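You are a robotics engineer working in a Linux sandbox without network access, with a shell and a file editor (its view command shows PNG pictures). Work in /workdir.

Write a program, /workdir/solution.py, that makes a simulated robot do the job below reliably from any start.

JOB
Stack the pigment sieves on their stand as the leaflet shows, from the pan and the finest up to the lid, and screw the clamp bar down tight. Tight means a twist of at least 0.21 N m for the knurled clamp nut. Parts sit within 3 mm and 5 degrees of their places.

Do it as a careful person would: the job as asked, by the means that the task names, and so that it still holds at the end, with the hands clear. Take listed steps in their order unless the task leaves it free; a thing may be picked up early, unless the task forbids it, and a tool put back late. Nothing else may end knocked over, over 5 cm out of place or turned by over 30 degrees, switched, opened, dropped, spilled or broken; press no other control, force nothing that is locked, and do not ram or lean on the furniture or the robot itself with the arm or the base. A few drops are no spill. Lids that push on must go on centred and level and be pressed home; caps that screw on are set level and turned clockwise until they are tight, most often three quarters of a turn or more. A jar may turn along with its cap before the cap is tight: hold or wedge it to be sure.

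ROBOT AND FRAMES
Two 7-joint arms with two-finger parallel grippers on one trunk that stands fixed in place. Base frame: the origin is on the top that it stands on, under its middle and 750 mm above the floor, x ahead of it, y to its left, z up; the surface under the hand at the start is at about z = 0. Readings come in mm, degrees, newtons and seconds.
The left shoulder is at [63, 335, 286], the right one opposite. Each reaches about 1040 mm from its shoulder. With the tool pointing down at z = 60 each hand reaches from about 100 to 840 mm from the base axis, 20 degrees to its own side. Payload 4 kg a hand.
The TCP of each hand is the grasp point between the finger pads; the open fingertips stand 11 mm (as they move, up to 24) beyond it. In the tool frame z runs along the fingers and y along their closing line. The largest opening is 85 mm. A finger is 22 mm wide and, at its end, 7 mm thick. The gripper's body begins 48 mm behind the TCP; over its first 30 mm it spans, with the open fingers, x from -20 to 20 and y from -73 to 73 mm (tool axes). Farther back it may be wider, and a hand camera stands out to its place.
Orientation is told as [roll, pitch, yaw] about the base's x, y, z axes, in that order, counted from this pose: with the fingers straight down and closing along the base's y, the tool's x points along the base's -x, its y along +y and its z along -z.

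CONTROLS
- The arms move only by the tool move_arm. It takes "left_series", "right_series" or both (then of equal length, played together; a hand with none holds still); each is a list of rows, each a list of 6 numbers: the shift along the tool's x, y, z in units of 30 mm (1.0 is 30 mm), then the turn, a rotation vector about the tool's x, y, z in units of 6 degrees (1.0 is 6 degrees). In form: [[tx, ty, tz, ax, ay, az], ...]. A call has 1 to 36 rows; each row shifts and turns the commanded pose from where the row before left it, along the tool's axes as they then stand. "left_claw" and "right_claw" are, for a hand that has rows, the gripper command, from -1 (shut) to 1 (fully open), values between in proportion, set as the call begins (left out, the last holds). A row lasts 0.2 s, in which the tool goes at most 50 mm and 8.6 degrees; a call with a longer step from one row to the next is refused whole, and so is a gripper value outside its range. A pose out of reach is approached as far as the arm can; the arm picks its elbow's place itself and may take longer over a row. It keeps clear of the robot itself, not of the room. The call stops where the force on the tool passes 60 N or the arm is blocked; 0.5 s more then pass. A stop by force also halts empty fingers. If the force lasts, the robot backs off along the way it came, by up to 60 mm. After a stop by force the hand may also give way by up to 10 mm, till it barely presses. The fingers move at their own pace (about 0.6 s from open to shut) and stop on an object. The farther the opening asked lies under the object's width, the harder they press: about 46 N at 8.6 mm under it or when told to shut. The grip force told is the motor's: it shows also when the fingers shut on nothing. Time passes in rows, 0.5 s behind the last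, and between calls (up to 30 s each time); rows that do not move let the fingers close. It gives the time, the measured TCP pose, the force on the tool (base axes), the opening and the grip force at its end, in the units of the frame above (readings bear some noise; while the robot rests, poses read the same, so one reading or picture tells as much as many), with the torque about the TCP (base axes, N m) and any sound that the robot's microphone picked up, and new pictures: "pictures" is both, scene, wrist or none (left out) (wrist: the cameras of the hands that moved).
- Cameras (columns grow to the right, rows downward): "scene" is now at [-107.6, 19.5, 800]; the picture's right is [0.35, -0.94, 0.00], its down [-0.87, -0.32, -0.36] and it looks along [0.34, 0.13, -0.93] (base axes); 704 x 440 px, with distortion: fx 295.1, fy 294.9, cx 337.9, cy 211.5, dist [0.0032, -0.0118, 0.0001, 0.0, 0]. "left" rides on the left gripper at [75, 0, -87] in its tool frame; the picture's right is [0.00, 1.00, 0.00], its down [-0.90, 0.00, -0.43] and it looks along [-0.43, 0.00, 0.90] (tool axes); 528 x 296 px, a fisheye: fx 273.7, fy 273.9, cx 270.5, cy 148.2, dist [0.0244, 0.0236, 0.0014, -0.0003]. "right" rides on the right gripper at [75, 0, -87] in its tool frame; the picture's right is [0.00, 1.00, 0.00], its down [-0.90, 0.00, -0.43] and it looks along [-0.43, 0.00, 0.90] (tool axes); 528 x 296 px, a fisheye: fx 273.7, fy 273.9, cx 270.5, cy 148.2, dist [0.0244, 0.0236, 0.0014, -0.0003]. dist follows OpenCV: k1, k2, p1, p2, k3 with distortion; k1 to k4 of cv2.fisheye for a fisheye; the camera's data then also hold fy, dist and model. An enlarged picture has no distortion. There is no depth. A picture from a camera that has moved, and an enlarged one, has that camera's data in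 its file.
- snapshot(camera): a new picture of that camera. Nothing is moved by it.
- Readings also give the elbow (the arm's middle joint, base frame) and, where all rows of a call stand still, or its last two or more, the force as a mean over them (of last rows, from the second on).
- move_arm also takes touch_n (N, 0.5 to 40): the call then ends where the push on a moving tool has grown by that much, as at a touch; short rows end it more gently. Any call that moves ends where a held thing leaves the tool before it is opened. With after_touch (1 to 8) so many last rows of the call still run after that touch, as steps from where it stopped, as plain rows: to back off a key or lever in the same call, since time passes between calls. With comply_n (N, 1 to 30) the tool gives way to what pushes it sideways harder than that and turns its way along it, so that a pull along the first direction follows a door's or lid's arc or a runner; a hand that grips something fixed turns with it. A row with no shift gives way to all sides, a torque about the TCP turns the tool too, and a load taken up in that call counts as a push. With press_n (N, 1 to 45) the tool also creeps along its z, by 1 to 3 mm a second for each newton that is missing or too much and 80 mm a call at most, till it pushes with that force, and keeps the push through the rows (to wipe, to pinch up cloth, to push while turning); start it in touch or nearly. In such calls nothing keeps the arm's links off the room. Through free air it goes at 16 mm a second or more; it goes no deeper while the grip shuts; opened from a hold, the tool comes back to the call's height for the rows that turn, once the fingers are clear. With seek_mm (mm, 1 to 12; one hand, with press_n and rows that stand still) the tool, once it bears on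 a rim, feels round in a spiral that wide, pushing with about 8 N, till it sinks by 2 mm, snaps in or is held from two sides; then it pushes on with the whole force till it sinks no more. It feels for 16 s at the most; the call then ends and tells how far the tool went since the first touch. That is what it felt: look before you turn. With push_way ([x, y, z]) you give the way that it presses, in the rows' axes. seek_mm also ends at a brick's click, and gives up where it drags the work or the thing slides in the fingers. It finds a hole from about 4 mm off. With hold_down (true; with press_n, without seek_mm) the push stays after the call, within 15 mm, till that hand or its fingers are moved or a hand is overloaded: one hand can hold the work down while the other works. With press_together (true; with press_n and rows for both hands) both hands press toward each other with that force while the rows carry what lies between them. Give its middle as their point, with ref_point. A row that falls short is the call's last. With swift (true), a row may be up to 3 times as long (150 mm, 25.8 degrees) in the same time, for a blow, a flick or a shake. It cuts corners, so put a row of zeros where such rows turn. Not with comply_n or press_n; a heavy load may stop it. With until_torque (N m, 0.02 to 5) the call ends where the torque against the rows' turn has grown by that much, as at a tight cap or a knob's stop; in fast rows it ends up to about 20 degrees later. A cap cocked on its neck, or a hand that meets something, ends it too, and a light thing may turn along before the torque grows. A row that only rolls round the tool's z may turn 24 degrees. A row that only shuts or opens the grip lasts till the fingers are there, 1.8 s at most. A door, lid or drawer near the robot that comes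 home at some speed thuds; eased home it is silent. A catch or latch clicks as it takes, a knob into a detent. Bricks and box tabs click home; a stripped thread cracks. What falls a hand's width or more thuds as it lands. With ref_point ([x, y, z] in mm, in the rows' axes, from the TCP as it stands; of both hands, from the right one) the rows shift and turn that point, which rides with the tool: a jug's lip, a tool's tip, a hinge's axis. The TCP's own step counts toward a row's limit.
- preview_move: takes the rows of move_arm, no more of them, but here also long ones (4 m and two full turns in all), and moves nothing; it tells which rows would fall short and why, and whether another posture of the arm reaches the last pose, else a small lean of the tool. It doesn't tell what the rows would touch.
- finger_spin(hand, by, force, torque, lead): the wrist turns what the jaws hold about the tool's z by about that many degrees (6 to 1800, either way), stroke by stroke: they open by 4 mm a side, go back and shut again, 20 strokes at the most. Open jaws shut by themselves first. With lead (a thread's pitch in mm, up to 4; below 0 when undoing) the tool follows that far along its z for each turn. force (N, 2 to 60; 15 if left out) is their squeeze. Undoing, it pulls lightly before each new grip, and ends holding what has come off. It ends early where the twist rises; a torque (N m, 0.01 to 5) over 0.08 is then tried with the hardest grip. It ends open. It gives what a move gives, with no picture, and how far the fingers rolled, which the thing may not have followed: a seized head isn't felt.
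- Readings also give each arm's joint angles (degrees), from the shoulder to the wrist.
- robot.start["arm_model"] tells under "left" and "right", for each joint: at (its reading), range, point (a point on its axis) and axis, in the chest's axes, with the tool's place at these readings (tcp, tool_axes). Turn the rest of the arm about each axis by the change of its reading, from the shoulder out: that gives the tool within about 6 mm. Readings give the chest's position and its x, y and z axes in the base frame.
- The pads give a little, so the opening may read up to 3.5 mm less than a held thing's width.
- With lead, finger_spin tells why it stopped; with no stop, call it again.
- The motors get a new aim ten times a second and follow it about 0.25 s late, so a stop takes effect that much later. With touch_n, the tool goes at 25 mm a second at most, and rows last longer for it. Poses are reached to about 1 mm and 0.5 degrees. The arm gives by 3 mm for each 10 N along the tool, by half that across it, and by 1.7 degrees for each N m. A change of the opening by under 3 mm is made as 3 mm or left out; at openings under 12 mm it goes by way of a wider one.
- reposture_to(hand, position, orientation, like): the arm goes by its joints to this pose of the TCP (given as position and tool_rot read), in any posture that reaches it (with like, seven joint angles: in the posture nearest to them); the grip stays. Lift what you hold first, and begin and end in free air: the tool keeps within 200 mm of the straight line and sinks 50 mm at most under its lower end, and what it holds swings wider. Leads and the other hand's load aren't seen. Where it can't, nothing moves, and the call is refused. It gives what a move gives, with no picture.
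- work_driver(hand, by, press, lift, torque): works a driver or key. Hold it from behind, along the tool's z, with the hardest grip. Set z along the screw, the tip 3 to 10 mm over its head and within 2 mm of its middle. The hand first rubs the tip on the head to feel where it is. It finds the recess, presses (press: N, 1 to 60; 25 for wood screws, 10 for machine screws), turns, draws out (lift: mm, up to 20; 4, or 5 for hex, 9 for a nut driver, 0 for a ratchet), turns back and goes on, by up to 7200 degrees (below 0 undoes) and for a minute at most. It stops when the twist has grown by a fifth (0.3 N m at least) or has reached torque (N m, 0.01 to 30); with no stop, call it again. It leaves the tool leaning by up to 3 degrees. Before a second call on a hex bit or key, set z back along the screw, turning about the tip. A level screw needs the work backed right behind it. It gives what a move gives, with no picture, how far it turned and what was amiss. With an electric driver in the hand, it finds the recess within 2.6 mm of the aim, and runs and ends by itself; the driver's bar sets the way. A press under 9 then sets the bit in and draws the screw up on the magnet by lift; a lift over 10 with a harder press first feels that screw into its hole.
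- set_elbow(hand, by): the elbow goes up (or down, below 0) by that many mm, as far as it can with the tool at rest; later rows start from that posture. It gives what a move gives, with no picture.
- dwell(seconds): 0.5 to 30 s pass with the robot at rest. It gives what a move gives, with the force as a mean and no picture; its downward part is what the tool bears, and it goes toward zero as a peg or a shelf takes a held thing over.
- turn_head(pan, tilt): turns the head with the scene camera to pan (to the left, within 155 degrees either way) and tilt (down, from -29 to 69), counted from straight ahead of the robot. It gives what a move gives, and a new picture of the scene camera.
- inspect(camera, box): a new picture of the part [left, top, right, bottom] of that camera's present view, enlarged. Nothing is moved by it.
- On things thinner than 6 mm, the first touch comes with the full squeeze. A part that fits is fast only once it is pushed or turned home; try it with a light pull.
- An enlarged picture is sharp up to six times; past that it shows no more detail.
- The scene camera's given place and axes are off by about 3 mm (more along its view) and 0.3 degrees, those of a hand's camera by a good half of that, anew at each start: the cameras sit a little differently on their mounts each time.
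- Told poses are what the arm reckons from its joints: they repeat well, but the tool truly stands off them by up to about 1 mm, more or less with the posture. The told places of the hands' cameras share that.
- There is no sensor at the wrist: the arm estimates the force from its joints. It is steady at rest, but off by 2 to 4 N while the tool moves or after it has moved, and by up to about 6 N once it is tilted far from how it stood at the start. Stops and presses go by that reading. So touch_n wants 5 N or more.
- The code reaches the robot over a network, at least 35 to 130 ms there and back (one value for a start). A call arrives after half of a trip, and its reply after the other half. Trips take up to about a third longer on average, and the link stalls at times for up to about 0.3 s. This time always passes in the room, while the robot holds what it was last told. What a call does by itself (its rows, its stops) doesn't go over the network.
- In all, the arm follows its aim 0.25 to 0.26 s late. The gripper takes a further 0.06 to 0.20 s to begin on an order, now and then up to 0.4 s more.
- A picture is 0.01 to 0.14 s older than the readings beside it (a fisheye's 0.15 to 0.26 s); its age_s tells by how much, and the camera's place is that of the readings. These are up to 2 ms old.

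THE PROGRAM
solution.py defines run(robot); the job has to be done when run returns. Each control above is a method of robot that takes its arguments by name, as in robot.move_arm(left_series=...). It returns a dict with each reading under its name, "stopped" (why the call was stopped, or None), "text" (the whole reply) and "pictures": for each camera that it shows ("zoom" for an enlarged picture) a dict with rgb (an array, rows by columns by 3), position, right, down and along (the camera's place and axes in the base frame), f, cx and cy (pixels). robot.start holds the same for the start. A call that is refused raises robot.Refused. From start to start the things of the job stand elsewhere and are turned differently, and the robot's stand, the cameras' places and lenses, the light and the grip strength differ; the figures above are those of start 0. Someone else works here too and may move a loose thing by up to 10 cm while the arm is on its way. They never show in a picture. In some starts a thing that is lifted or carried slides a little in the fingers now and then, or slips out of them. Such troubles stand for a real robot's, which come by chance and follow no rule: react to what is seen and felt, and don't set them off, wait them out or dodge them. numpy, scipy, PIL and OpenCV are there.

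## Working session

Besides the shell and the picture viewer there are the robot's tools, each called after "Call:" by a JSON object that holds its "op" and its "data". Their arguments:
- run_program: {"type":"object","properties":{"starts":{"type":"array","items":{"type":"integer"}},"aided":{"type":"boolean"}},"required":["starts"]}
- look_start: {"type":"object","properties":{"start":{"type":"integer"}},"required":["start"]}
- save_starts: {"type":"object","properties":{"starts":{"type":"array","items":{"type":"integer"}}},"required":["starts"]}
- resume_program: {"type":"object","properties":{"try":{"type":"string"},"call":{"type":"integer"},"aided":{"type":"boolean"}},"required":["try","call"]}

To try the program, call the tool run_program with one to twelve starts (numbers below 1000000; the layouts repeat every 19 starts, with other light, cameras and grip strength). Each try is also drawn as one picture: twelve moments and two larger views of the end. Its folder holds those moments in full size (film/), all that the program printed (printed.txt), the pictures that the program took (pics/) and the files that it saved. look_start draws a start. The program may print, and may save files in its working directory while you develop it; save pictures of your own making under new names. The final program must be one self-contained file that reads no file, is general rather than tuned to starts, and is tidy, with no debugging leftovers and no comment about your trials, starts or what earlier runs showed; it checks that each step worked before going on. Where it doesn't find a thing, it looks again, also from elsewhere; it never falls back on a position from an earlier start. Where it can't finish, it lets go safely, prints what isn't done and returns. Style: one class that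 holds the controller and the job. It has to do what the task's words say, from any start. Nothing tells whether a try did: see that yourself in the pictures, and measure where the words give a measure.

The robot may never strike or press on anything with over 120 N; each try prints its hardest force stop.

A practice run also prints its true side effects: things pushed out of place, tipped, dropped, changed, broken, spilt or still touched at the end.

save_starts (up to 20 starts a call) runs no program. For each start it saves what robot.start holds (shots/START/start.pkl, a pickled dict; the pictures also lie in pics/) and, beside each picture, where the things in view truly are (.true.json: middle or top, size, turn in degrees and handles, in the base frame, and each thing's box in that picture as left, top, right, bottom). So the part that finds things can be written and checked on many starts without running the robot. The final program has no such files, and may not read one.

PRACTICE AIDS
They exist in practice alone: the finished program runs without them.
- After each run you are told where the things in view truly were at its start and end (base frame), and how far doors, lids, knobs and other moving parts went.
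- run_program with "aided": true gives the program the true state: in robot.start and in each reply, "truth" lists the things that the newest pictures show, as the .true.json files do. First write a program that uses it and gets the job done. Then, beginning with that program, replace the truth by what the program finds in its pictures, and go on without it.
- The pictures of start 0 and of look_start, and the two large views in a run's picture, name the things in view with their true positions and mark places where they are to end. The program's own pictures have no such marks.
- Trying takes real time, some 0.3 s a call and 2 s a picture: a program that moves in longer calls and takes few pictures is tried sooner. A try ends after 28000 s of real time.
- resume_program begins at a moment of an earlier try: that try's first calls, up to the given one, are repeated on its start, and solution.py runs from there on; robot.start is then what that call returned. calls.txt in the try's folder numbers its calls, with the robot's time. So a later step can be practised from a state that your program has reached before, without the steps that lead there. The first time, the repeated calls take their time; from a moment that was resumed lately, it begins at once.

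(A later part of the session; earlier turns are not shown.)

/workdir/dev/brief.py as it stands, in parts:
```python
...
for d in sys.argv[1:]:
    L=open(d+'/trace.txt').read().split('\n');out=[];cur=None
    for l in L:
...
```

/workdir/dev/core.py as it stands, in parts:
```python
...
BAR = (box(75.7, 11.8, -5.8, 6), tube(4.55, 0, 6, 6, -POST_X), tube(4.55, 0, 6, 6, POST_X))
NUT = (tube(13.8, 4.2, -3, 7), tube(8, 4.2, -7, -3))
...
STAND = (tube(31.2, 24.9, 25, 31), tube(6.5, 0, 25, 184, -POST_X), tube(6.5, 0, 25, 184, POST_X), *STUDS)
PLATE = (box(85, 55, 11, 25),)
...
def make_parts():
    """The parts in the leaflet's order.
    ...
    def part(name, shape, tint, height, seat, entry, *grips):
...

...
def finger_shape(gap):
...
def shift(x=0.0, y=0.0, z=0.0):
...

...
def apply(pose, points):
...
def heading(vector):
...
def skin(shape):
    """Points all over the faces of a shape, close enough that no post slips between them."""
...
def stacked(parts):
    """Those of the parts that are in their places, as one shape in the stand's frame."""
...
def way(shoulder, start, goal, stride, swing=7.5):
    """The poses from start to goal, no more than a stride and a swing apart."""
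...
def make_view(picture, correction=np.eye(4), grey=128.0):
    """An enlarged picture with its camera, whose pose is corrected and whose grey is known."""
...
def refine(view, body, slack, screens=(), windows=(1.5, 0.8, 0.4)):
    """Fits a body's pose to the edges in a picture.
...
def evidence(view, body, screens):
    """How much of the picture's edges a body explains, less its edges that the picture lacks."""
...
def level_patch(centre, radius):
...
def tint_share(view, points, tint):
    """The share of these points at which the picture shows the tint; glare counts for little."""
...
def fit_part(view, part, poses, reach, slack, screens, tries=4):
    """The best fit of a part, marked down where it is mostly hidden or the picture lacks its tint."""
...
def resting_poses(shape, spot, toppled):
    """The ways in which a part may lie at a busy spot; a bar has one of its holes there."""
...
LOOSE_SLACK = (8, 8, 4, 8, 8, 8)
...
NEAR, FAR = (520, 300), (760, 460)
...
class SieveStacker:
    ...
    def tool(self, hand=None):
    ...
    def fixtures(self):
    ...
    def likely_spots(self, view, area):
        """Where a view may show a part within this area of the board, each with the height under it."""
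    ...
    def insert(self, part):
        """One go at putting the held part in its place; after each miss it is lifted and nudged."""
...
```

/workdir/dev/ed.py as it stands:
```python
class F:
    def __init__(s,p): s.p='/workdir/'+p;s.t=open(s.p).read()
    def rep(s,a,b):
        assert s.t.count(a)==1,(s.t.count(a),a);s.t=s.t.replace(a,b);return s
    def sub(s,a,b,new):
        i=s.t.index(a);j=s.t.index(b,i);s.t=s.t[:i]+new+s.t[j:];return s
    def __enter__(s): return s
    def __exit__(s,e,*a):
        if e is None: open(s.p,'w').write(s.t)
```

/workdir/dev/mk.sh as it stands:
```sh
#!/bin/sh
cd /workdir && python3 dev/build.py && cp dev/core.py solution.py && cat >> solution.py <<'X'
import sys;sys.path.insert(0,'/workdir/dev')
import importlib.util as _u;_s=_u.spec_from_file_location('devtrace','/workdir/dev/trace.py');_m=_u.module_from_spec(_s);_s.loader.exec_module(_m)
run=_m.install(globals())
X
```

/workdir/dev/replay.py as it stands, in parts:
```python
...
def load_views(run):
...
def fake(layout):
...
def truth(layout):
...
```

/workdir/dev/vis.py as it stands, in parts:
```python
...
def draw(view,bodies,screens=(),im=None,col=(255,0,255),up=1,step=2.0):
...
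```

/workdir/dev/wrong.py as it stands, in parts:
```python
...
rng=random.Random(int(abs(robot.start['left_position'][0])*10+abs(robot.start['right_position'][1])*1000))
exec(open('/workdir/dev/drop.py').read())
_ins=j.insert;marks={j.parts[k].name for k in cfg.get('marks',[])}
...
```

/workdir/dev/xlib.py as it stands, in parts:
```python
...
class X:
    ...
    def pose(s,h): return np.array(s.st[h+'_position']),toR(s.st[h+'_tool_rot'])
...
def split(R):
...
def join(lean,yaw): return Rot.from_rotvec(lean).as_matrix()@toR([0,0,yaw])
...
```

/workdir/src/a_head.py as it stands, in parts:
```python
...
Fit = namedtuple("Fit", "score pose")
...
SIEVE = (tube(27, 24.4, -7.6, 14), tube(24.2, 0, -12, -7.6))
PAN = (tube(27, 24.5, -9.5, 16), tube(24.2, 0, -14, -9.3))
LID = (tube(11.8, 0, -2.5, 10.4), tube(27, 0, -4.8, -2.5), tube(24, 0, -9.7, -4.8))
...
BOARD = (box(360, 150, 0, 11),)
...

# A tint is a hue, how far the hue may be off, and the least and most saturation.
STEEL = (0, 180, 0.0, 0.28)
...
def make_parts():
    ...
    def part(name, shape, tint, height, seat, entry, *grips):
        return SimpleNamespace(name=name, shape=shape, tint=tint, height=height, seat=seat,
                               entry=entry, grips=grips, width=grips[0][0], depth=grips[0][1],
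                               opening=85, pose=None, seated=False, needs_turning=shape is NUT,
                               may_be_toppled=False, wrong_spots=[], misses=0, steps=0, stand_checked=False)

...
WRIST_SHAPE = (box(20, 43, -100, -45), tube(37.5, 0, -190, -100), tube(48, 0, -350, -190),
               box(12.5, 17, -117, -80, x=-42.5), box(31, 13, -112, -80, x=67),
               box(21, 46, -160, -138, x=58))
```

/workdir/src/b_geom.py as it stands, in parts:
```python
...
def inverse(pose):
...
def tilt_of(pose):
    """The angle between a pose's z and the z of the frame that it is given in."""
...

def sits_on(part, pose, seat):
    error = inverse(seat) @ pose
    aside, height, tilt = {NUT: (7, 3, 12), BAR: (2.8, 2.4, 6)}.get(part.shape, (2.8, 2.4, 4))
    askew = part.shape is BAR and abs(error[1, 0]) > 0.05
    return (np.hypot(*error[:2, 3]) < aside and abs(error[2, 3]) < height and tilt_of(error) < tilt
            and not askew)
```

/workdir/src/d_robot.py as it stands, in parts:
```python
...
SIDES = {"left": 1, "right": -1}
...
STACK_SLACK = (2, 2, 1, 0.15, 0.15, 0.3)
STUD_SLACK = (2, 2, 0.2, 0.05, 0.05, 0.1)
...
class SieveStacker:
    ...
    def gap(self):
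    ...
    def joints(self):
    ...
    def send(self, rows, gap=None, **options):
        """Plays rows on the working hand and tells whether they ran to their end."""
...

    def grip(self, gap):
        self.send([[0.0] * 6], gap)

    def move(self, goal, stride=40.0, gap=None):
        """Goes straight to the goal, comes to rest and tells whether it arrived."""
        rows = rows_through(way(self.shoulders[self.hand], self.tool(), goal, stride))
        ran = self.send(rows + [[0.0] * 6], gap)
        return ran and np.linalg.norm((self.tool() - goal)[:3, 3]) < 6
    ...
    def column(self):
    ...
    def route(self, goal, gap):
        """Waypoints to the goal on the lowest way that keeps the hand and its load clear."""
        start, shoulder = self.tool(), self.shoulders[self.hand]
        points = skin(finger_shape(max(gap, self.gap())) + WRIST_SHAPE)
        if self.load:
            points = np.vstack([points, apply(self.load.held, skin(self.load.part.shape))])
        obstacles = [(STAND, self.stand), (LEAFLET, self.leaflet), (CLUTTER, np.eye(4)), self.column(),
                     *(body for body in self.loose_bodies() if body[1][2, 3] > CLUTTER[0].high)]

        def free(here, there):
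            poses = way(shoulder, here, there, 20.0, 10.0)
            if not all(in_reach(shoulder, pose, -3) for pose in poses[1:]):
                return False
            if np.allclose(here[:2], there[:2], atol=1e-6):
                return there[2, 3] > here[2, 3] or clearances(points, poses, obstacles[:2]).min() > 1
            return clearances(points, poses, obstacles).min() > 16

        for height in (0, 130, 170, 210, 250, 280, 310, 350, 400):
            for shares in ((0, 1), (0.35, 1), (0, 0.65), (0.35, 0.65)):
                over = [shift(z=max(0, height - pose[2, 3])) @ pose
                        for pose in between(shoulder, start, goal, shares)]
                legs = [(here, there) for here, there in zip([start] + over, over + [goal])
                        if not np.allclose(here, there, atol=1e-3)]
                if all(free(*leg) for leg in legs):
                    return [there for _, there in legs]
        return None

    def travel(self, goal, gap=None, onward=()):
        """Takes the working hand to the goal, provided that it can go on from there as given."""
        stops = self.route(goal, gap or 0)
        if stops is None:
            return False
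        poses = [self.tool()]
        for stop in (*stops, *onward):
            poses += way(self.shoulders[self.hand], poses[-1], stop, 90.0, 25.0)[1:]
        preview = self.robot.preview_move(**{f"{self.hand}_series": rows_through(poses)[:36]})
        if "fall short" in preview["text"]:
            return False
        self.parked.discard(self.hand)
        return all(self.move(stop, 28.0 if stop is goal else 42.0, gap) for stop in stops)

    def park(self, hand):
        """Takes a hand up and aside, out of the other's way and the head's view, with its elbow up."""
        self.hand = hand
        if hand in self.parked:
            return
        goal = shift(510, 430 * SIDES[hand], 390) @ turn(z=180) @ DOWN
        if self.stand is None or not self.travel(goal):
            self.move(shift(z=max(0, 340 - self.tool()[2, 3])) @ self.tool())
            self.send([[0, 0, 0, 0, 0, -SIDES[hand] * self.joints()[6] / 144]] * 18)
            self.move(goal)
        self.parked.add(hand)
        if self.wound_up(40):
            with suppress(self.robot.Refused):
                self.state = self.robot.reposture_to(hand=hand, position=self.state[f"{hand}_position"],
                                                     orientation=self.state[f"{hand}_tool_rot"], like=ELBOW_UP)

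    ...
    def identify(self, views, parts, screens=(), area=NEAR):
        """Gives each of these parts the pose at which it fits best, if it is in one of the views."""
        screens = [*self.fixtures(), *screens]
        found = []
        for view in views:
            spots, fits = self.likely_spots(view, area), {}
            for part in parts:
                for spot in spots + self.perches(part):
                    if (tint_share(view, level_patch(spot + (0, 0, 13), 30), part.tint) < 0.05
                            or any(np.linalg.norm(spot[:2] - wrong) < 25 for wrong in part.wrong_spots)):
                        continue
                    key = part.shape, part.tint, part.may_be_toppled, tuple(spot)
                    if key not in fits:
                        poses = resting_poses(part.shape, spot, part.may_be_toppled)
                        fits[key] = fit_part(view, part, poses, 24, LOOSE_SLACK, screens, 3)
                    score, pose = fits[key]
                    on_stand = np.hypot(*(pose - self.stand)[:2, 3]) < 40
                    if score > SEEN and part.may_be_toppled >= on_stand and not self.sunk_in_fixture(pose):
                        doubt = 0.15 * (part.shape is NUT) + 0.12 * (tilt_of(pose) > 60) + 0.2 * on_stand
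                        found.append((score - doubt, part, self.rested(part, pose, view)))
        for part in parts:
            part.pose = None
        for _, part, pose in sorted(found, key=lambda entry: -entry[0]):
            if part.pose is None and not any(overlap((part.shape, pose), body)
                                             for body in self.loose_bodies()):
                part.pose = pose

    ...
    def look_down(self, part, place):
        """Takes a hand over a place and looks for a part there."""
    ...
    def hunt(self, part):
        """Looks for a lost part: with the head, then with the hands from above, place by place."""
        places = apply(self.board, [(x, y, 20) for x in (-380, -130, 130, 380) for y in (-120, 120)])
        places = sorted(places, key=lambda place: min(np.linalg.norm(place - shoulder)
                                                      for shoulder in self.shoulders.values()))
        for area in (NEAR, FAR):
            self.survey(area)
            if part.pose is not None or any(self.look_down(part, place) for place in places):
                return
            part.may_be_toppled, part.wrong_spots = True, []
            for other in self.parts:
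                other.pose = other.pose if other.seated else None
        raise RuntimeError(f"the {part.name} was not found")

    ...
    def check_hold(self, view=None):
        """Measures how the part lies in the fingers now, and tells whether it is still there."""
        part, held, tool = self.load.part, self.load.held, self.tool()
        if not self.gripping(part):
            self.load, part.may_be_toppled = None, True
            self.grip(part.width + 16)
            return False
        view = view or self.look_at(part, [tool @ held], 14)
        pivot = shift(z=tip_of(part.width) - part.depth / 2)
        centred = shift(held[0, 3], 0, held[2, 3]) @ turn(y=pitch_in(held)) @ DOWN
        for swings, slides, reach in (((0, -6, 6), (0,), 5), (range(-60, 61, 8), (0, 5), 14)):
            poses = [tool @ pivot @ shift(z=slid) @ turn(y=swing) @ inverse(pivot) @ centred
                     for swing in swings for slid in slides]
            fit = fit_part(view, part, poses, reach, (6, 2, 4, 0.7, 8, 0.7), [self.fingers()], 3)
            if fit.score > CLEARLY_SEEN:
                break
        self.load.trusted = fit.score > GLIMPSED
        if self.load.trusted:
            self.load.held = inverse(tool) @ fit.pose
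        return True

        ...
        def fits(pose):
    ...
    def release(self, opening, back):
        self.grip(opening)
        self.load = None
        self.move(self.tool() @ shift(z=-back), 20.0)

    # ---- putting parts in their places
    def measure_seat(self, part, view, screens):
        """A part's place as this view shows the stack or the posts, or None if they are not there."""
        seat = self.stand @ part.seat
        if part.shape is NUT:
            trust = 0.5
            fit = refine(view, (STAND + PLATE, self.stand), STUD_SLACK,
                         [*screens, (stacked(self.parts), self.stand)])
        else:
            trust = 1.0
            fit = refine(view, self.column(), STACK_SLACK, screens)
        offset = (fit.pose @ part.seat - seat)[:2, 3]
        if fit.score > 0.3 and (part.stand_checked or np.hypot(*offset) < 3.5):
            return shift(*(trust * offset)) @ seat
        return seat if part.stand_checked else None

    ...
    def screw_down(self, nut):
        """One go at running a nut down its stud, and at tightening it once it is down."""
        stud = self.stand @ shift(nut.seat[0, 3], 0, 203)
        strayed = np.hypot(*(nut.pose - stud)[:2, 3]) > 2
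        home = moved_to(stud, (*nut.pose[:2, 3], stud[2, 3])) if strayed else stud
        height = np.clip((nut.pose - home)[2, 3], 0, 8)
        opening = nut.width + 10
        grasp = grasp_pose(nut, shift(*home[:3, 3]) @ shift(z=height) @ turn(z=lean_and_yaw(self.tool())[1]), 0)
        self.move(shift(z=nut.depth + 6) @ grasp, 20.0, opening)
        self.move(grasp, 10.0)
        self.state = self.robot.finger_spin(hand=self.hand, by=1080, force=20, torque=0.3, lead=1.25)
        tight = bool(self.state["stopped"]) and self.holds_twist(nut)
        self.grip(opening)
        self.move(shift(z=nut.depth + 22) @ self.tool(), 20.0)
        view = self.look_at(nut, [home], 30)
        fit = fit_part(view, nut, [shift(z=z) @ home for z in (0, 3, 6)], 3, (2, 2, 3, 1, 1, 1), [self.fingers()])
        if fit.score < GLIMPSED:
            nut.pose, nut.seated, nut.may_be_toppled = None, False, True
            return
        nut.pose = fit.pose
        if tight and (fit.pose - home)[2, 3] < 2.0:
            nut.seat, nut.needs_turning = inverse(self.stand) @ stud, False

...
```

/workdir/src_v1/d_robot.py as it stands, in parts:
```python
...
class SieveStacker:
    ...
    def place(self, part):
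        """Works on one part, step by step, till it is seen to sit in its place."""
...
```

```bash
cd /workdir/dev && awk '/place clamp bar/{f=1} /place first/{f=0} f' ../runs/027_start210/trace.txt | grep -v "send stopped" | cut -c1-150 | tail -22; cat > /tmp/bar2.py <<'X'
import sys;sys.path.insert(0,'/workdir/dev')
from replay import *
import re
parts=make_parts()
for p in parts[:7]: p.seated=True
bar=parts[7]
w90=lambda a:(a+45)%90-45
for run in sorted(glob.glob('/workdir/runs/02[27]*')):
    t=open(run+'/trace.txt').read()
    if 'place clamp bar' not in t: continue
    t=t[t.index('place clamp bar'):];t=t[:t.index('place first')] if 'place first' in t else t
    ms=re.findall(r'fit#(\d+) measure_seat',t);cs=re.findall(r'fit#(\d+) check_seat (\S+) \[([^\]]*)\]',t)
    if not cs or not ms: continue
    vs={v.n:v for v in load_views(run)};v=vs[int(ms[0])];u=vs[int(cs[0][0])]
    fing=(finger_shape(v.gap),v.tool)
    h=refine(v,(BAR,v.tool@v.held),(6,2,4,.7,8,.7),[fing])
    scr=[fing,(BAR,h.pose)]
    b=refine(v,(STAND+PLATE,v.stand),(2,2,.5,.1,.1,1.5),scr+[(stacked(parts),v.stand)])
    c=refine(u,(BAR,u.stand@shift(z=190)),(3,3,3,2,2,2),[(finger_shape(u.gap),u.tool)])
    d=refine(u,(STAND+PLATE,u.stand),(2,2,.5,.1,.1,1.5),[(finger_shape(u.gap),u.tool),(BAR,c.pose),(stacked(parts),v.stand)])
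    print(run[-8:],v.cam[0],'cal %.2f  view stand %.2f | held-tool %.2f | seated bar %.2f stand %.2f tool %.2f'%tuple(w90(x) for x in (heading(v.stand[:,0]),heading(b.pose[:,0]),heading(h.pose[:,0])-heading(v.tool[:,0]),heading(c.pose[:,0]),heading(d.pose[:,0]),heading(u.tool[:,0]))))
    if '210' in run or '120' in run:
        ims=[draw(vs[int(m)],[(STAND,vs[int(m)].stand)],scr,step=3) for m in ms[:1]]+[draw(u,[(BAR,c.pose)],step=3)]
        cv2.imwrite(f'/tmp/b{run[-3:]}.png',np.hstack(ims))
X
OMP_NUM_THREADS=1 python3 /tmp/bar2.py; cd /workdir; python3 dev/sheet.py 1 1100 /tmp/b210.png /tmp/b120.png
```

```text
 515.2   check_hold held [ 0.1  0.1 25.9] pitch 0.2 meas True (0.1s)
 515.2    fit#80 measure_seat 0.55 [330.8 -51.3  -0.9] tilt 0.0
 515.2   measure_seat [ 0.6 -1.5] (0.2s)
 518.4   feel left [ 0.1  0.4 33.4] l [332.8 -51.4 241.3] lean 0 tw -35 gap 24.0 J [59, 25, 8, 87, -4, 69, 39] (0.0s)
 518.4    fit#81 check_hold 0.76 [332.5 -52.  215.9] tilt 0.5
 518.4   check_hold held [ 0.6  0.2 25.4] pitch 0.6 meas True (0.1s)
 520.7    fit#82 check_hold 0.73 [332.2 -51.6 230.1] tilt 0.3
 520.7   check_hold held [ 0.3  0.1 26.2] pitch 0.1 meas True (0.1s)
 520.7    fit#82 measure_seat 0.55 [330.  -50.1  -0.6] tilt 0.0
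 520.7   measure_seat [-0.3 -0.2] (0.2s)
 526.0   feel left [ 0.2 -0.  32.6] l [328.6 -49.6 240.8] lean 0 tw -34 gap 24.0 J [59, 24, 7, 88, -3, 68, 38] (0.0s)
 526.0    fit#83 check_hold 0.74 [328.6 -49.9 215.3] tilt 0.9
 526.0   check_hold held [ 0.3 -0.  25.5] pitch -0.9 meas True (0.1s)
 528.3    fit#84 check_hold 0.73 [328.4 -49.5 230.4] tilt 0.9
 528.3   check_hold held [-0.1 -0.  26.4] pitch -1.1 meas True (0.1s)
 528.3    fit#84 measure_seat 0.51 [330.4 -51.3  -0.7] tilt 0.0
 528.3   measure_seat [ 0.3 -1.5] (0.2s)
 534.2   feel left [-0.5  0.2  6.9] l [329.9 -50.1 215.3] lean 1 tw -35 gap 24.0 J [58, 25, 6, 91, -4, 63, 39] (0.0s)
 536.3    fit#85 check_seat 0.73 [329.8 -51.1 189.1] tilt 2.1
 536.3     fit#85 measure_seat 0.50 [330.1 -50.7  -0.7] tilt 0.0
 536.3    measure_seat [-0.1 -0.7] (0.2s)
 536.3   check_seat True [-1.3  0.4 -0.9] tilt 2.1 (0.4s)
start120 l cal -0.18  view stand -0.67 | held-tool 0.08 | seated bar -0.15 stand -0.15 tool -0.20
start122 l cal 0.00  view stand -0.02 | held-tool 0.13 | seated bar -0.08 stand -0.17 tool -0.10
start127 l cal 0.11  view stand -0.04 | held-tool -0.02 | seated bar -0.11 stand -0.08 tool -0.10
start132 l cal -0.03  view stand 0.13 | held-tool 0.27 | seated bar 0.12 stand 0.04 tool -0.20
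start135 l cal -0.18  view stand -0.05 | held-tool -0.20 | seated bar 0.21 stand 0.08 tool 0.20
start136 l cal -0.08  view stand 0.06 | held-tool -0.15 | seated bar -0.22 stand 0.00 tool -0.20
_start19 l cal -0.28  view stand -0.22 | held-tool -0.09 | seated bar -0.17 stand -0.27 tool -0.20
_start47 r cal -0.06  view stand -0.07 | held-tool 0.06 | seated bar -0.17 stand -0.13 tool -0.40
_start55 r cal -0.16  view stand -0.29 | held-tool -0.01 | seated bar 0.10 stand -0.24 tool 0.10
start209 l cal 0.07  view stand -0.16 | held-tool -0.08 | seated bar 0.40 stand -0.12 tool -0.10
start210 l cal -0.06  view stand 0.08 | held-tool 0.07 | seated bar 0.23 stand 0.01 tool 0.00
start211 r cal -0.24  view stand -0.24 | held-tool -0.05 | seated bar 0.01 stand -0.28 tool 0.10
start212 l cal -0.04  view stand 0.11 | held-tool 0.11 | seated bar 0.10 stand 0.12 tool -0.10
start214 l cal -0.09  view stand -0.12 | held-tool -0.10 | seated bar -0.20 stand -0.09 tool -0.10
start219 l cal 0.15  view stand -0.28 | held-tool -0.14 | seated bar -0.00 stand -0.19 tool 0.10
start223 l cal 0.01  view stand -0.07 | held-tool 0.11 | seated bar 0.38 stand -0.01 tool 0.20
start224 r cal -0.25  view stand -0.28 | held-tool 0.15 | seated bar -0.25 stand -0.27 tool -0.30
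start225 l cal 0.02  view stand -0.16 | held-tool 0.06 | seated bar -0.07 stand -0.16 tool -0.00
start226 r cal -0.27  view stand -0.24 | held-tool -0.11 | seated bar -0.33 stand -0.28 tool -0.10
```

View /workdir/v/a.png

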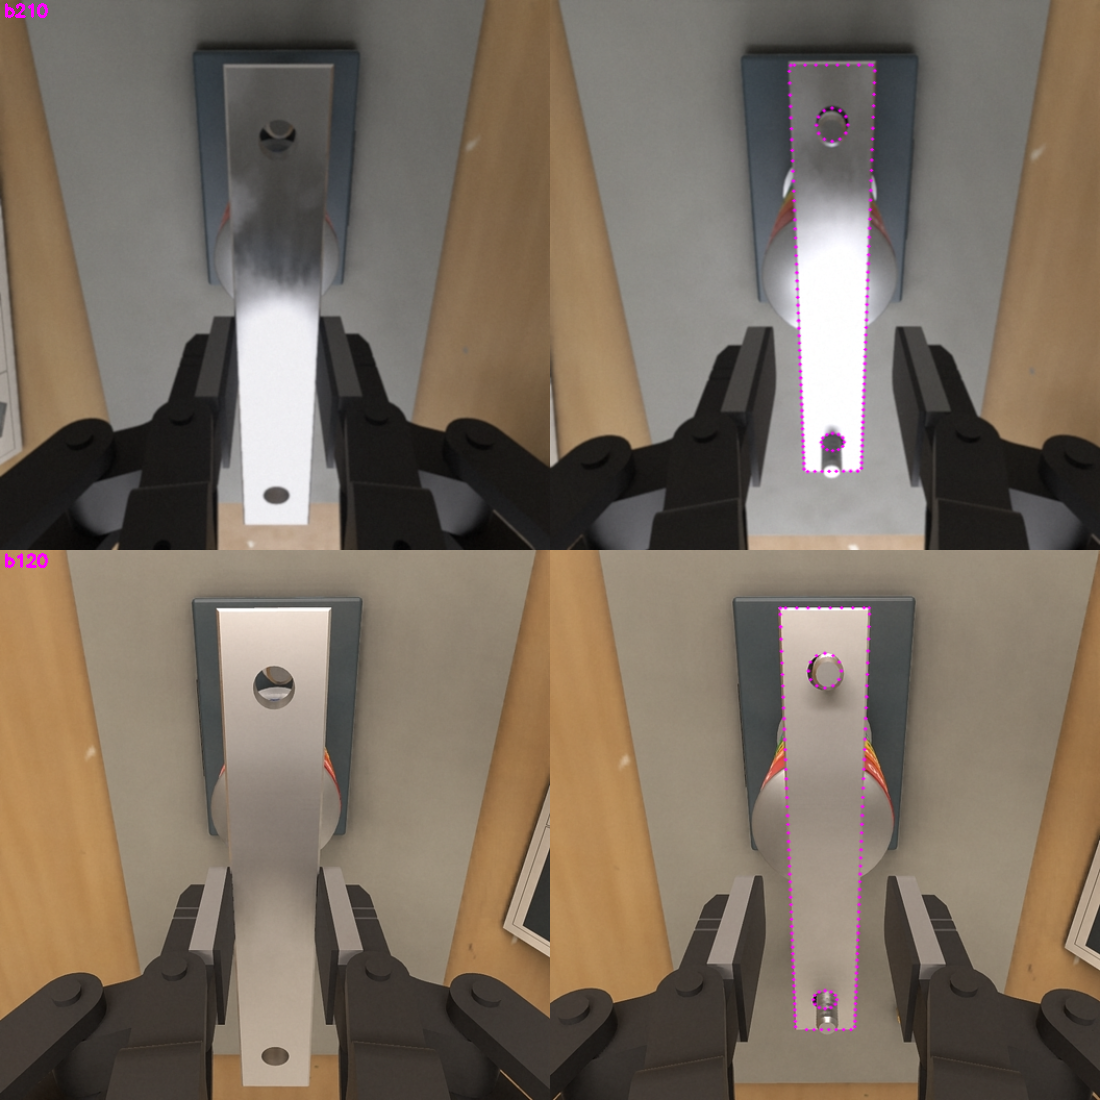

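```bash
cd /workdir/dev && python3 - <<'X'
from ed import F
with F('src/d_robot.py') as f:
    f.rep('''    def grip(self, gap):
        self.send([[0.0] * 6], gap)
''','''    def grip(self, gap):
        self.send([[0.0] * 6], gap)

    def unroll(self):
        """Rolls the working wrist back to the middle of its range."""
        self.send([[0, 0, 0, 0, 0, -SIDES[self.hand] * self.joints()[6] / 108]] * 18 + [[0.0] * 6])
''')
    f.rep('''            self.send([[0, 0, 0, 0, 0, -SIDES[hand] * self.joints()[6] / 144]] * 18)
''','''            self.unroll()
''')
    f.rep('''        self.grip(opening)
        self.move(shift(z=nut.depth + 22) @ self.tool(), 20.0)
''','''        self.grip(opening)
        self.send([[0, 0, -(nut.depth + 22) / 60, 0, 0, 0]] * 2)
        self.unroll()
''')
    f.sub('''        if part.shape is NUT:
            trust = 0.5
''','''        offset = (fit.pose''','''        if part.shape is NUT:
            fit = refine(view, (STAND + PLATE, self.stand), STUD_SLACK,
                         [*screens, (stacked(self.parts), self.stand)])
        else:
            fit = refine(view, self.column(), STACK_SLACK, screens)
        trust = 0.5 if part.shape in (BAR, NUT) else 1.0
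''')
    f.rep('''        self.move(shift(z=nut.depth + 6) @ grasp, 20.0, opening)
        self.move(grasp, 10.0)
''','''        if not (self.move(shift(z=nut.depth + 6) @ grasp, 20.0, opening) and self.move(grasp, 10.0)):
            self.park(self.hand)
            nut.seated = False
            return
''')
with F('src/b_geom.py') as f:
    f.sub('''def sits_on''','''    askew =''','''def sits_on(part, pose, seat):
    """Whether a part is in its place; a nut may be anywhere along its stud."""
    error = inverse(seat) @ pose
    aside, low, high, tilt = {NUT: (7, -10, 3, 12), BAR: (2.8, -2.4, 2.4, 6)}.get(part.shape, (2.8, -2.4, 2.4, 4))
''')
    f.rep('''    return (np.hypot(*error[:2, 3]) < aside and abs(error[2, 3]) < height and tilt_of(error) < tilt
            and not askew)''','''    return np.hypot(*error[:2, 3]) < aside and low < error[2, 3] < high and tilt_of(error) < tilt and not askew''')
X
cd /workdir; awk '/place clamp bar/{f=1} /place first/{f=0} f' runs/027_start211/trace.txt | grep -v "send stopped" | cut -c1-175 | head -110
```

```text
 336.4  > place clamp bar
 336.4  > pick clamp bar
 347.9    travel r [ 511.  -430.3  390.7] lean 0 tw 12 gap 34.4 J [-5, 21, 13, 66, -5, 94, 17] (0.3s)
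 353.4   travel l [601.9  43.  142.4] lean 0 tw -63 gap 31.1 J [11, 56, -41, 60, 34, 76, 44] (0.4s)
 353.4   fit#51 sight 0.95 [601.9   2.6  13. ] tilt 2.2
 358.3   fit#52 sight 0.94 [602.3   2.2  14.7] tilt 1.3
 364.5   feel left [-0.1  0.1 -0.5] l [601.8  46.6  41.9] lean 0 tw -61 gap 31.1 J [11, 62, -37, 66, 36, 63, 40] (0.0s)
 366.9   move short of [601.7  46.5 101.9] l [601.7  46.7  90.8] lean 0 tw -61 gap 0.0 J [11, 58, -38, 64, 34, 68, 41] (0.0s)
 368.1   check_hold DROPPED (0.0s)
 368.1  > hunt clamp bar
 373.4    travel l [509.5 429.9 389.4] lean 0 tw -12 gap 40.0 J [-26, 22, -23, 66, 8, 94, 6] (0.3s)
 374.5   identify clamp  [363, -273, 20, 2] (8.8s)
 374.5  > pick clamp bar
 387.3   travel r [ 360.4 -276.9  141.2] lean 2 tw 81 gap 40.3 J [1, 14, -9, 127, 1, 38, 80] (0.0s)
 387.3   fit#53 sight 0.00 [ 367.5 -272.9   19.5] tilt 2.3
 388.7   identify clamp  [367, -277, 20, 3] (2.8s)
 388.7  > pick clamp bar
 392.9   travel r [ 367.4 -283.   142.2] lean 3 tw 83 gap 39.5 J [-2, 15, -9, 125, 0, 40, 83] (0.0s)
 392.9   fit#54 sight 0.38 [ 367.9 -269.4   20.2] tilt 5.5
 394.4   identify clamp  [344, -265, 13, 2] (3.8s)
 394.4  > pick clamp bar
 403.6   travel r [ 349.3 -265.3  138. ] lean 2 tw 77 gap 30.8 J [5, 16, -9, 126, 3, 41, 74] (0.0s)
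 403.6   fit#55 sight 0.38 [ 365.6 -270.5   12.8] tilt 7.8
 405.4   identify clamp  [367, -273, 19, 2] (3.5s)
 405.4  > pick clamp bar
 410.8   travel r [ 364.6 -269.6  140.9] lean 2 tw 76 gap 40.3 J [6, 15, -8, 125, 6, 39, 72] (0.0s)
 410.8   fit#56 sight 0.39 [ 367.7 -264.9   18.8] tilt 9.8
 412.3   identify clamp  [344, -237, 13, 2] (4.5s)
 412.3  > pick clamp bar
 424.4   travel r [ 348.  -321.8  135.9] lean 12 tw -81 gap 39.5 J [13, 17, 29, 128, -27, 46, -54] (0.0s)
 424.4   fit#57 sight 0.00 [ 363.2 -230.    13. ] tilt 2.0
 426.0   identify clamp  [425, -353, 20, 4] (3.9s)
 426.0  > pick clamp bar
 433.8   travel r [ 419.7 -344.6  141.7] lean 5 tw -3 gap 40.3 J [12, 19, 14, 119, -1, 40, 1] (0.0s)
 433.8   fit#58 sight 0.41 [ 444.7 -345.9   20.6] tilt 5.8
 435.5   identify clamp  [216, -253, 6, 0] (4.2s)
 435.5  > pick clamp bar
 446.5    travel r [ 509.3 -430.9  389.7] lean 0 tw 12 gap 85.1 J [-3, 20, 16, 67, -6, 93, 18] (0.0s)
 446.5    preview_move None ['left hand would fall short: row 9, 10, 11, 12, 13, 14 (row 9: the arm would meet the other arm; short by 18.0 mm and 4.0 degrees; no clear postur
 446.5   travel FAILED to [ 100.2 -250.2  122. ] l [509.7 429.5 389.2] lean 0 tw -12 gap 40.0 J [-26, 22, -23, 66, 8, 94, 6] (1.3s)
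 446.5    route none (2.1s)
 446.5   travel FAILED to [ 125.5 -250.9   95.4] l [509.7 429.5 389.2] lean 0 tw -12 gap 40.0 J [-26, 22, -23, 66, 8, 94, 6] (2.1s)
 446.5    preview_move None ['left hand would fall short: row 9, 10, 11, 12, 13, 14 (row 9: the arm would meet the other arm; short by 29.0 mm and 7.0 degrees; no clear postur
 446.5   travel FAILED to [  86.4 -249.9  114.1] l [509.7 429.5 389.2] lean 0 tw -12 gap 40.0 J [-26, 22, -23, 66, 8, 94, 6] (1.4s)
 446.5    preview_move None ['left hand would fall short: row 10, 11, 12, 13, 14, 15 (row 10: the arm would meet the other arm; short by 35.0 mm and 8.0 degrees; no clear post
 446.5   travel FAILED to [  71.3 -249.5  102.7] l [509.7 429.5 389.2] lean 0 tw -12 gap 40.0 J [-26, 22, -23, 66, 8, 94, 6] (1.1s)
 446.5  > pick clamp bar
 459.6   travel r [ 214.6 -254.9  237.1] lean 0 tw -27 gap 85.1 J [19, -14, -5, 132, -2, 62, -22] (0.0s)
 459.6   identify clamp  None (2.3s)
 459.6  > hunt clamp bar
 464.8    travel r [ 510.5 -430.   389.4] lean 0 tw 12 gap 85.1 J [-1, 21, 18, 66, -6, 94, 18] (0.0s)
 465.9   identify clamp  [468, 17, 31, 14] (9.7s)
 465.9  > pick clamp bar
 484.7   travel l [494.1 144.8 138. ] lean 37 tw 97 gap 30.8 J [-9, 42, -16, 94, -30, 60, -80] (0.0s)
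 484.7   fit#59 sight 0.39 [480.6  23.8  31.3] tilt 4.4
 486.6   identify clamp  [599, 4, 17, 0] (2.9s)
 486.6  > pick clamp bar
 486.6    route none (0.8s)
 486.6   travel FAILED to [599.5  49.3 142.4] l [494.1 145.2 138.3] lean 37 tw 97 gap 85.1 J [-9, 42, -16, 94, -30, 60, -80] (0.8s)
 499.4    travel l [511.1 430.7 389.4] lean 0 tw -12 gap 85.1 J [-28, 23, -25, 65, 9, 94, 5] (0.0s)
 499.4    route none (0.9s)
 499.4   travel FAILED to [599.3 -57.7 142.4] r [ 510.5 -429.9  389.3] lean 0 tw 12 gap 85.1 J [-1, 21, 18, 66, -6, 94, 18] (0.9s)
 499.4    route none (1.0s)
 499.4   travel FAILED to [599.5  49.3 142.4] r [ 510.5 -429.9  389.3] lean 0 tw 12 gap 85.1 J [-1, 21, 18, 66, -6, 94, 18] (1.0s)
 499.4    route none (1.0s)
 499.4   travel FAILED to [599.3 -57.7 142.4] l [511.1 430.7 389.4] lean 0 tw -12 gap 85.1 J [-28, 23, -25, 65, 9, 94, 5] (1.0s)
 499.4    route none (1.0s)
 499.4   travel FAILED to [599.5  49.3 142.4] l [511.1 430.7 389.4] lean 0 tw -12 gap 85.1 J [-28, 23, -25, 65, 9, 94, 5] (1.0s)
 499.4    route none (0.9s)
 499.4   travel FAILED to [599.3 -57.7 142.4] r [ 510.5 -429.9  389.3] lean 0 tw 12 gap 85.1 J [-1, 21, 18, 66, -6, 94, 18] (0.9s)
 499.4    route none (1.0s)
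 499.4   travel FAILED to [599.5  49.3 142.4] r [ 510.5 -429.9  389.3] lean 0 tw 12 gap 85.1 J [-1, 21, 18, 66, -6, 94, 18] (1.0s)
 499.4  > pick clamp bar
 499.4    route none (1.2s)
 499.4   travel FAILED to [599.3 -57.7 142.4] l [511.1 430.7 389.4] lean 0 tw -12 gap 85.1 J [-28, 23, -25, 65, 9, 94, 5] (1.2s)
 499.4    route none (1.1s)
 499.4   travel FAILED to [599.3 -64.3 142. ] r [ 510.5 -429.9  389.3] lean 0 tw 12 gap 85.1 J [-1, 21, 18, 66, -6, 94, 18] (1.1s)
 499.4    route none (1.1s)
 499.4   travel FAILED to [599.5  72.8 142. ] l [511.1 430.7 389.4] lean 0 tw -12 gap 85.1 J [-28, 23, -25, 65, 9, 94, 5] (1.1s)
 499.4    route none (1.0s)
 499.4   travel FAILED to [599.3 -64.3 142. ] r [ 510.5 -429.9  389.3] lean 0 tw 12 gap 85.1 J [-1, 21, 18, 66, -6, 94, 18] (1.0s)
 499.4    route none (1.0s)
 499.4   travel FAILED to [599.5  72.8 142. ] l [511.1 430.7 389.4] lean 0 tw -12 gap 85.1 J [-28, 23, -25, 65, 9, 94, 5] (1.0s)
 499.4  > pick clamp bar
 522.1   travel l [600.7   4.7 246.7] lean 0 tw 2 gap 85.1 J [22, 51, -28, 42, 22, 91, -11] (0.0s)
 522.1   identify clamp  [602, 2, 17, 0] (4.6s)
 522.1  > pick clamp bar
 522.1    route none (0.3s)
 522.1   travel FAILED to [602.4  47.5 142.4] l [600.7   4.7 246.7] lean 0 tw 2 gap 85.1 J [22, 51, -28, 42, 22, 91, -11] (0.3s)
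 535.9    travel l [511.4 429.4 388.8] lean 0 tw -12 gap 85.1 J [-28, 23, -25, 65, 9, 94, 5] (0.0s)
 541.2   travel r [603.4 -60.2 143.1] lean 0 tw 62 gap 30.8 J [24, 48, -5, 63, 4, 68, 60] (0.4s)
 541.2   fit#60 sight 0.96 [601.1   0.5  13.1] tilt 0.3
 545.8   fit#61 sight 0.93 [600.7   1.1  17.5] tilt 2.3
 552.1   feel left [-0.4 -0.1  0.5] r [599.9 -60.6  42.9] lean 0 tw 62 gap 30.8 J [24, 55, -6, 70, 5, 55, 60] (0.0s)
 554.8    fit#62 check_hold 0.86 [600.7   1.   73.9] tilt 1.1
 554.8   check_hold held [61.6 -0.4 29. ] pitch -1.3 meas True (0.2s)
 554.8  > set_down
 561.3   travel r [ 465.  -201.9  103.8] lean 1 tw 2 gap 24.1 J [23, 30, 8, 109, -7, 40, 9] (0.1s)
 561.3    fit#63 check_hold 0.81 [ 524.  -179.9   77.5] tilt 0.6
 561.3   check_hold held [62.4 -0.7 27.7] pitch -0.7 meas True (0.2s)
 565.3   feel left [-0.8  0.3  5.8] r [ 466.2 -202.    43.2] lean 1 tw 2 gap 24.1 J [22, 37, 7, 112, -8, 30, 10] (0.0s)
 567.9  > pick clamp bar
 569.4   travel r [ 525.9 -180.4  138.6] lean 0 tw 1 gap 40.9 J [23, 34, 8, 92, -6, 54, 7] (0.0s)
 569.4   fit#64 sight 0.89 [ 525.1 -179.9   18. ] tilt 1.2
 571.5   fit#65 sight 0.88 [ 525.3 -180.1   17.6] tilt 1.0
 575.7   feel left [-1.1 -0.1 -0.4] r [ 526.1 -179.9   38.6] lean 0 tw 1 gap 40.3 J [22, 44, 6, 97, -7, 40, 8] (0.0s)
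 578.5    fit#66 check_hold 0.79 [ 524.4 -179.7   76.2] tilt 0.1
 578.5   check_hold held [-1.4 -0.3 22.3] pitch 0.1 meas True (0.1s)
 578.5  > insert clamp bar
 584.9   travel r [520.1   1.8 251.9] lean 0 tw 53 gap 24.1 J [32, 38, -8, 62, 5, 80, 51] (0.3s)
```

```bash
cd /workdir/dev && cat > /tmp/sc.py <<'X'
import sys;sys.path.insert(0,'/workdir/dev')
from replay import *
import re
from multiprocessing import Pool
def one(run):
    L=int(run.split('start')[1])%19
    j=fake(L);vs=load_views(run);T=truth(L)
    if not T: return []
    heads=[v for v in vs if v.cam=='scene'][1:3]
    j.stand,j.board,j.leaflet=heads[0].stand,heads[0].board,heads[0].leaflet
    out=[];scr=j.fixtures()
    for v in heads:
        spots=j.likely_spots(v,NEAR)
        for part in (j.parts[0],j.parts[6],j.parts[7],j.parts[8]):
            key={'pan':'pan','lid':'lid','clamp bar':'bar','first clamp nut':'nut'}[part.name]
            cs=np.array([t['centre'] for t in T if key in t['name']])
            for spot in spots:
                if tint_share(v,level_patch(spot+(0,0,13),30),part.tint)<.05: continue
                s,p=fit_part(v,part,resting_poses(part.shape,spot,False),24,LOOSE_SLACK,scr,3)
                if s>.3 and len(cs): out.append((key,np.hypot(*(cs-p[:3,3])[:,:2].T).min()<14,s,evidence(v,(part.shape,p),scr),run[-3:],tuple(np.round(p[:3,3]))))
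    return out
runs=sorted(glob.glob('/workdir/runs/02[27]*'))
with Pool(2) as P: R=sum(P.map(one,runs),[])
pickle.dump(R,open('/tmp/sc.pkl','wb'))
for key in ('pan','lid','bar','nut'):
    best={}
    for r in R:
        if r[0]==key and r[1]:
            k=(r[4],round(r[5][0]/40),round(r[5][1]/40)) if key=='nut' else r[4];best[k]=max(best.get(k,(0,0)),(r[2],r[3]))
    print(key,'true',' '.join('%.2f/%d'%b for b in sorted(best.values())[:12]))
    print(key,'false',' '.join('%.2f/%d'%(r[2],r[3]) for r in sorted([r for r in R if r[0]==key and not r[1]],key=lambda r:-r[2])[:14]))
X
OMP_NUM_THREADS=1 OPENBLAS_NUM_THREADS=1 python3 /tmp/sc.py
```

```text
pan true 0.53/84 0.55/89 0.56/91 0.57/96 0.57/99 0.58/103 0.58/98 0.60/108 0.61/83 0.62/109 0.62/117 0.62/114
pan false 0.47/25 0.40/39 0.38/38 0.37/36 0.37/82 0.36/70 0.36/32 0.36/25 0.35/40 0.35/32 0.35/30 0.35/32 0.35/39 0.34/24
lid true 0.70/97 0.70/98 0.70/110 0.71/98 0.71/110 0.72/111 0.75/101 0.75/106 0.79/114 0.80/107 0.80/109 0.80/109
lid false 0.60/59 0.59/60 0.59/57 0.59/52 0.59/58 0.58/61 0.58/60 0.58/53 0.57/52 0.57/54 0.57/47 0.57/34 0.57/47 0.56/55
bar true 0.64/117 0.66/107 0.70/161 0.71/107 0.71/164 0.73/130 0.75/172 0.75/202 0.79/183 0.80/140 0.85/159 0.90/192
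bar false 0.81/104 0.81/95 0.79/93 0.79/91 0.78/91 0.76/118 0.73/122 0.72/105 0.72/99 0.71/128 0.71/78 0.70/97 0.69/77 0.67/87
nut true 0.66/43 0.71/48 0.72/47 0.72/46 0.72/48 0.73/50 0.73/54 0.73/49 0.74/50 0.74/47 0.74/49 0.74/51
nut false 0.60/23 0.57/28 0.56/23 0.55/24 0.54/26 0.54/12 0.51/22 0.51/25 0.51/20 0.50/13 0.50/19 0.50/20 0.50/22 0.50/22
```

```bash
cd /workdir/dev && sed -i "s/for part in (j.parts\[0\],j.parts\[6\],j.parts\[7\],j.parts\[8\]):/for part in j.parts[:9]:/; s/key={'pan':'pan','lid':'lid','clamp bar':'bar','first clamp nut':'nut'}\[part.name\]/key={'clamp bar':'bar','first clamp nut':'nut'}.get(part.name,part.name.split()[0])/; s/.T).min()<14,s/.T).min(),s/" /tmp/sc.py && sed -i '/^for key in/,$d' /tmp/sc.py && OMP_NUM_THREADS=1 OPENBLAS_NUM_THREADS=1 python3 /tmp/sc.py && cat > /tmp/sc2.py <<'X'
import pickle
R=pickle.load(open('/tmp/sc.pkl','rb'))
P=dict(pan=85,lid=95,bar=140,nut=42)
for key in ('pan','blue','green','yellow','orange','red','lid','bar','nut'):
    f=lambda r:r[2]*min(1,r[3]/P.get(key,85))
    best={}
    for r in R:
        if r[0]==key and r[1]<14:
            k=(r[4],round(r[5][0]/40),round(r[5][1]/40)) if key=='nut' else r[4];best[k]=max(best.get(k,(0,0)),(f(r),r[2],r[3]))
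    print(key,len(best),'true',' '.join('%.2f(%.2f/%d)'%b for b in sorted(best.values())[:6]))
    print('    false',' '.join('%.2f(%.2f/%d)'%(f(r),r[2],r[3]) for r in sorted([r for r in R if r[0]==key and r[1]>(100 if key=='bar' else 30)],key=lambda r:-f(r))[:6]))
X
python3 /tmp/sc2.py
```

```text
pan 19 true 0.52(0.53/84) 0.55(0.55/89) 0.56(0.56/91) 0.57(0.57/96) 0.57(0.57/99) 0.58(0.58/103)
    false 0.36(0.37/82) 0.30(0.33/79) 0.30(0.36/70) 0.18(0.40/39) 0.17(0.38/38) 0.17(0.35/40)
blue 16 true 0.19(0.38/43) 0.27(0.42/54) 0.28(0.43/55) 0.46(0.52/73) 0.52(0.52/92) 0.55(0.55/95)
    false 
green 19 true 0.59(0.59/107) 0.59(0.59/110) 0.60(0.60/117) 0.60(0.60/115) 0.60(0.60/111) 0.61(0.61/119)
    false 
yellow 19 true 0.64(0.64/117) 0.64(0.64/128) 0.66(0.66/130) 0.73(0.73/145) 0.74(0.74/164) 0.74(0.74/154)
    false 
orange 19 true 0.37(0.61/51) 0.39(0.55/60) 0.57(0.71/69) 0.67(0.67/108) 0.68(0.68/133) 0.69(0.69/144)
    false 
red 18 true 0.57(0.57/98) 0.57(0.57/97) 0.58(0.58/108) 0.58(0.58/105) 0.59(0.59/103) 0.60(0.60/120)
    false 
lid 19 true 0.70(0.70/97) 0.70(0.70/98) 0.70(0.70/110) 0.71(0.71/98) 0.71(0.71/110) 0.72(0.72/111)
    false 0.37(0.59/60) 0.37(0.60/59) 0.37(0.58/61) 0.37(0.58/60) 0.36(0.59/58) 0.35(0.59/57)
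bar 19 true 0.51(0.66/107) 0.54(0.64/117) 0.54(0.71/107) 0.68(0.73/130) 0.70(0.70/161) 0.71(0.71/164)
    false 0.64(0.73/122) 0.47(0.61/107) 0.45(0.60/105) 0.45(0.59/108) 0.44(0.62/99) 0.43(0.62/96)
nut 37 true 0.66(0.66/43) 0.71(0.71/48) 0.72(0.72/47) 0.72(0.72/46) 0.72(0.72/48) 0.73(0.73/50)
    false 0.39(0.57/28) 0.34(0.54/26) 0.33(0.60/23) 0.32(0.55/24) 0.32(0.51/25) 0.31(0.56/23)
```

```bash
cd /workdir/dev && python3 - <<'X'
from ed import F
with F('src/a_head.py') as f:
    f.rep('''may_be_toppled=False, wrong_spots=[], misses=0, steps=0, stand_checked=False)''','''may_be_toppled=False, fell_at=None, wrong_spots=[], misses=0, steps=0,
                               stand_checked=False)''')
    f.rep('''# A tint is a hue''','''# The edge evidence that a part in plain view gives at the least.
FULL_EVIDENCE = {PAN: 85, SIEVE: 50, LID: 95, BAR: 155, NUT: 42}

# A tint is a hue''')
with F('src/d_robot.py') as f:
    f.rep('''                        fits[key] = fit_part(view, part, poses, 24, LOOSE_SLACK, screens, 3)
''','''                        score, pose = fit_part(view, part, poses, 24, LOOSE_SLACK, screens, 3)
                        share = evidence(view, (part.shape, pose), screens) / FULL_EVIDENCE[part.shape]
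                        fits[key] = Fit(score * min(1.0, share), pose)
''')
    f.rep('''        """Looks for a lost part: with the head, then with the hands from above, place by place."""
''','''        """Looks for a lost part: where it fell, then with the head, then from above, place by place."""
        fell_at, part.fell_at = part.fell_at, None
        if fell_at is not None and self.look_down(part, fell_at):
            return
''')
    f.rep('''            self.load, part.may_be_toppled = None, True
''','''            self.load, part.may_be_toppled, part.fell_at = None, True, np.array([*tool[:2, 3], 20])
''')
    f.sub('''        points = skin(finger_shape(max(gap, self.gap())) + WRIST_SHAPE)
''','''        obstacles = [(STAND''','''        carried = apply(self.load.held, skin(self.load.part.shape)) if self.load else np.empty((0, 3))
''')
    f.rep('''            poses = way(shoulder, here, there, 20.0, 10.0)
''','''            widest = max(gap, self.gap()) if here is start else gap
            points = np.vstack([skin(finger_shape(widest) + WRIST_SHAPE), carried])
            poses = way(shoulder, here, there, 20.0, 10.0)
''')
    f.rep('''self.route(goal, gap or 0)''','''self.route(goal, gap or self.gap())''')
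X
grep -n "def route" -A 30 ../src/d_robot.py; cat > /tmp/e.py <<'X'
import sys;sys.path.insert(0,'/workdir/dev')
from replay import *
v=make_view(dict(rgb=np.zeros((100,100,3)),position=[0,0,500],right=[1,0,0],down=[0,-1,0],along=[0,0,-1],f=300,cx=50,cy=50))
print(evidence(v,(NUT,shift(900,0,0)),[]), evidence(v,(NUT,shift(0,0,0)),[(BOARD,shift(z=100))]))
X
OMP_NUM_THREADS=1 python3 /tmp/e.py
```

```text
183:    def route(self, goal, gap):
184-        """Waypoints to the goal on the lowest way that keeps the hand and its load clear."""
185-        start, shoulder = self.tool(), self.shoulders[self.hand]
186-        carried = apply(self.load.held, skin(self.load.part.shape)) if self.load else np.empty((0, 3))
187-        obstacles = [(STAND, self.stand), (LEAFLET, self.leaflet), (CLUTTER, np.eye(4)), self.column(),
188-                     *(body for body in self.loose_bodies() if body[1][2, 3] > CLUTTER[0].high)]
189-
190-        def free(here, there):
191-            widest = max(gap, self.gap()) if here is start else gap
192-            points = np.vstack([skin(finger_shape(widest) + WRIST_SHAPE), carried])
193-            poses = way(shoulder, here, there, 20.0, 10.0)
194-            if not all(in_reach(shoulder, pose, -3) for pose in poses[1:]):
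195-                return False
196-            if np.allclose(here[:2], there[:2], atol=1e-6):
197-                return there[2, 3] > here[2, 3] or clearances(points, poses, obstacles[:2]).min() > 1
198-            return clearances(points, poses, obstacles).min() > 16
199-
200-        for height in (0, 130, 170, 210, 250, 280, 310, 350, 400):
201-            for shares in ((0, 1), (0.35, 1), (0, 0.65), (0.35, 0.65)):
202-                over = [shift(z=max(0, height - pose[2, 3])) @ pose
203-                        for pose in between(shoulder, start, goal, shares)]
204-                legs = [(here, there) for here, there in zip([start] + over, over + [goal])
205-                        if not np.allclose(here, there, atol=1e-3)]
206-                if all(free(*leg) for leg in legs):
207-                    return [there for _, there in legs]
208-        return None
209-
210-    def travel(self, goal, gap=None, onward=()):
211-        """Takes the working hand to the goal, provided that it can go on from there as given."""
212-        stops = self.route(goal, gap or self.gap())
213-        if stops is None:
0.0 0.0
```

```bash
cd /workdir/dev && python3 - <<'X'
from ed import F
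with F('src/d_robot.py') as f:
    f.rep('''if here is start else gap''','''if np.allclose(here, start, atol=1e-3) else gap''')
X
cd /workdir; sh dev/mk.sh; cat dev/cfg.json; python3 -c "import ast;ast.parse(open('solution.py').read())"
```

```text
{}
```

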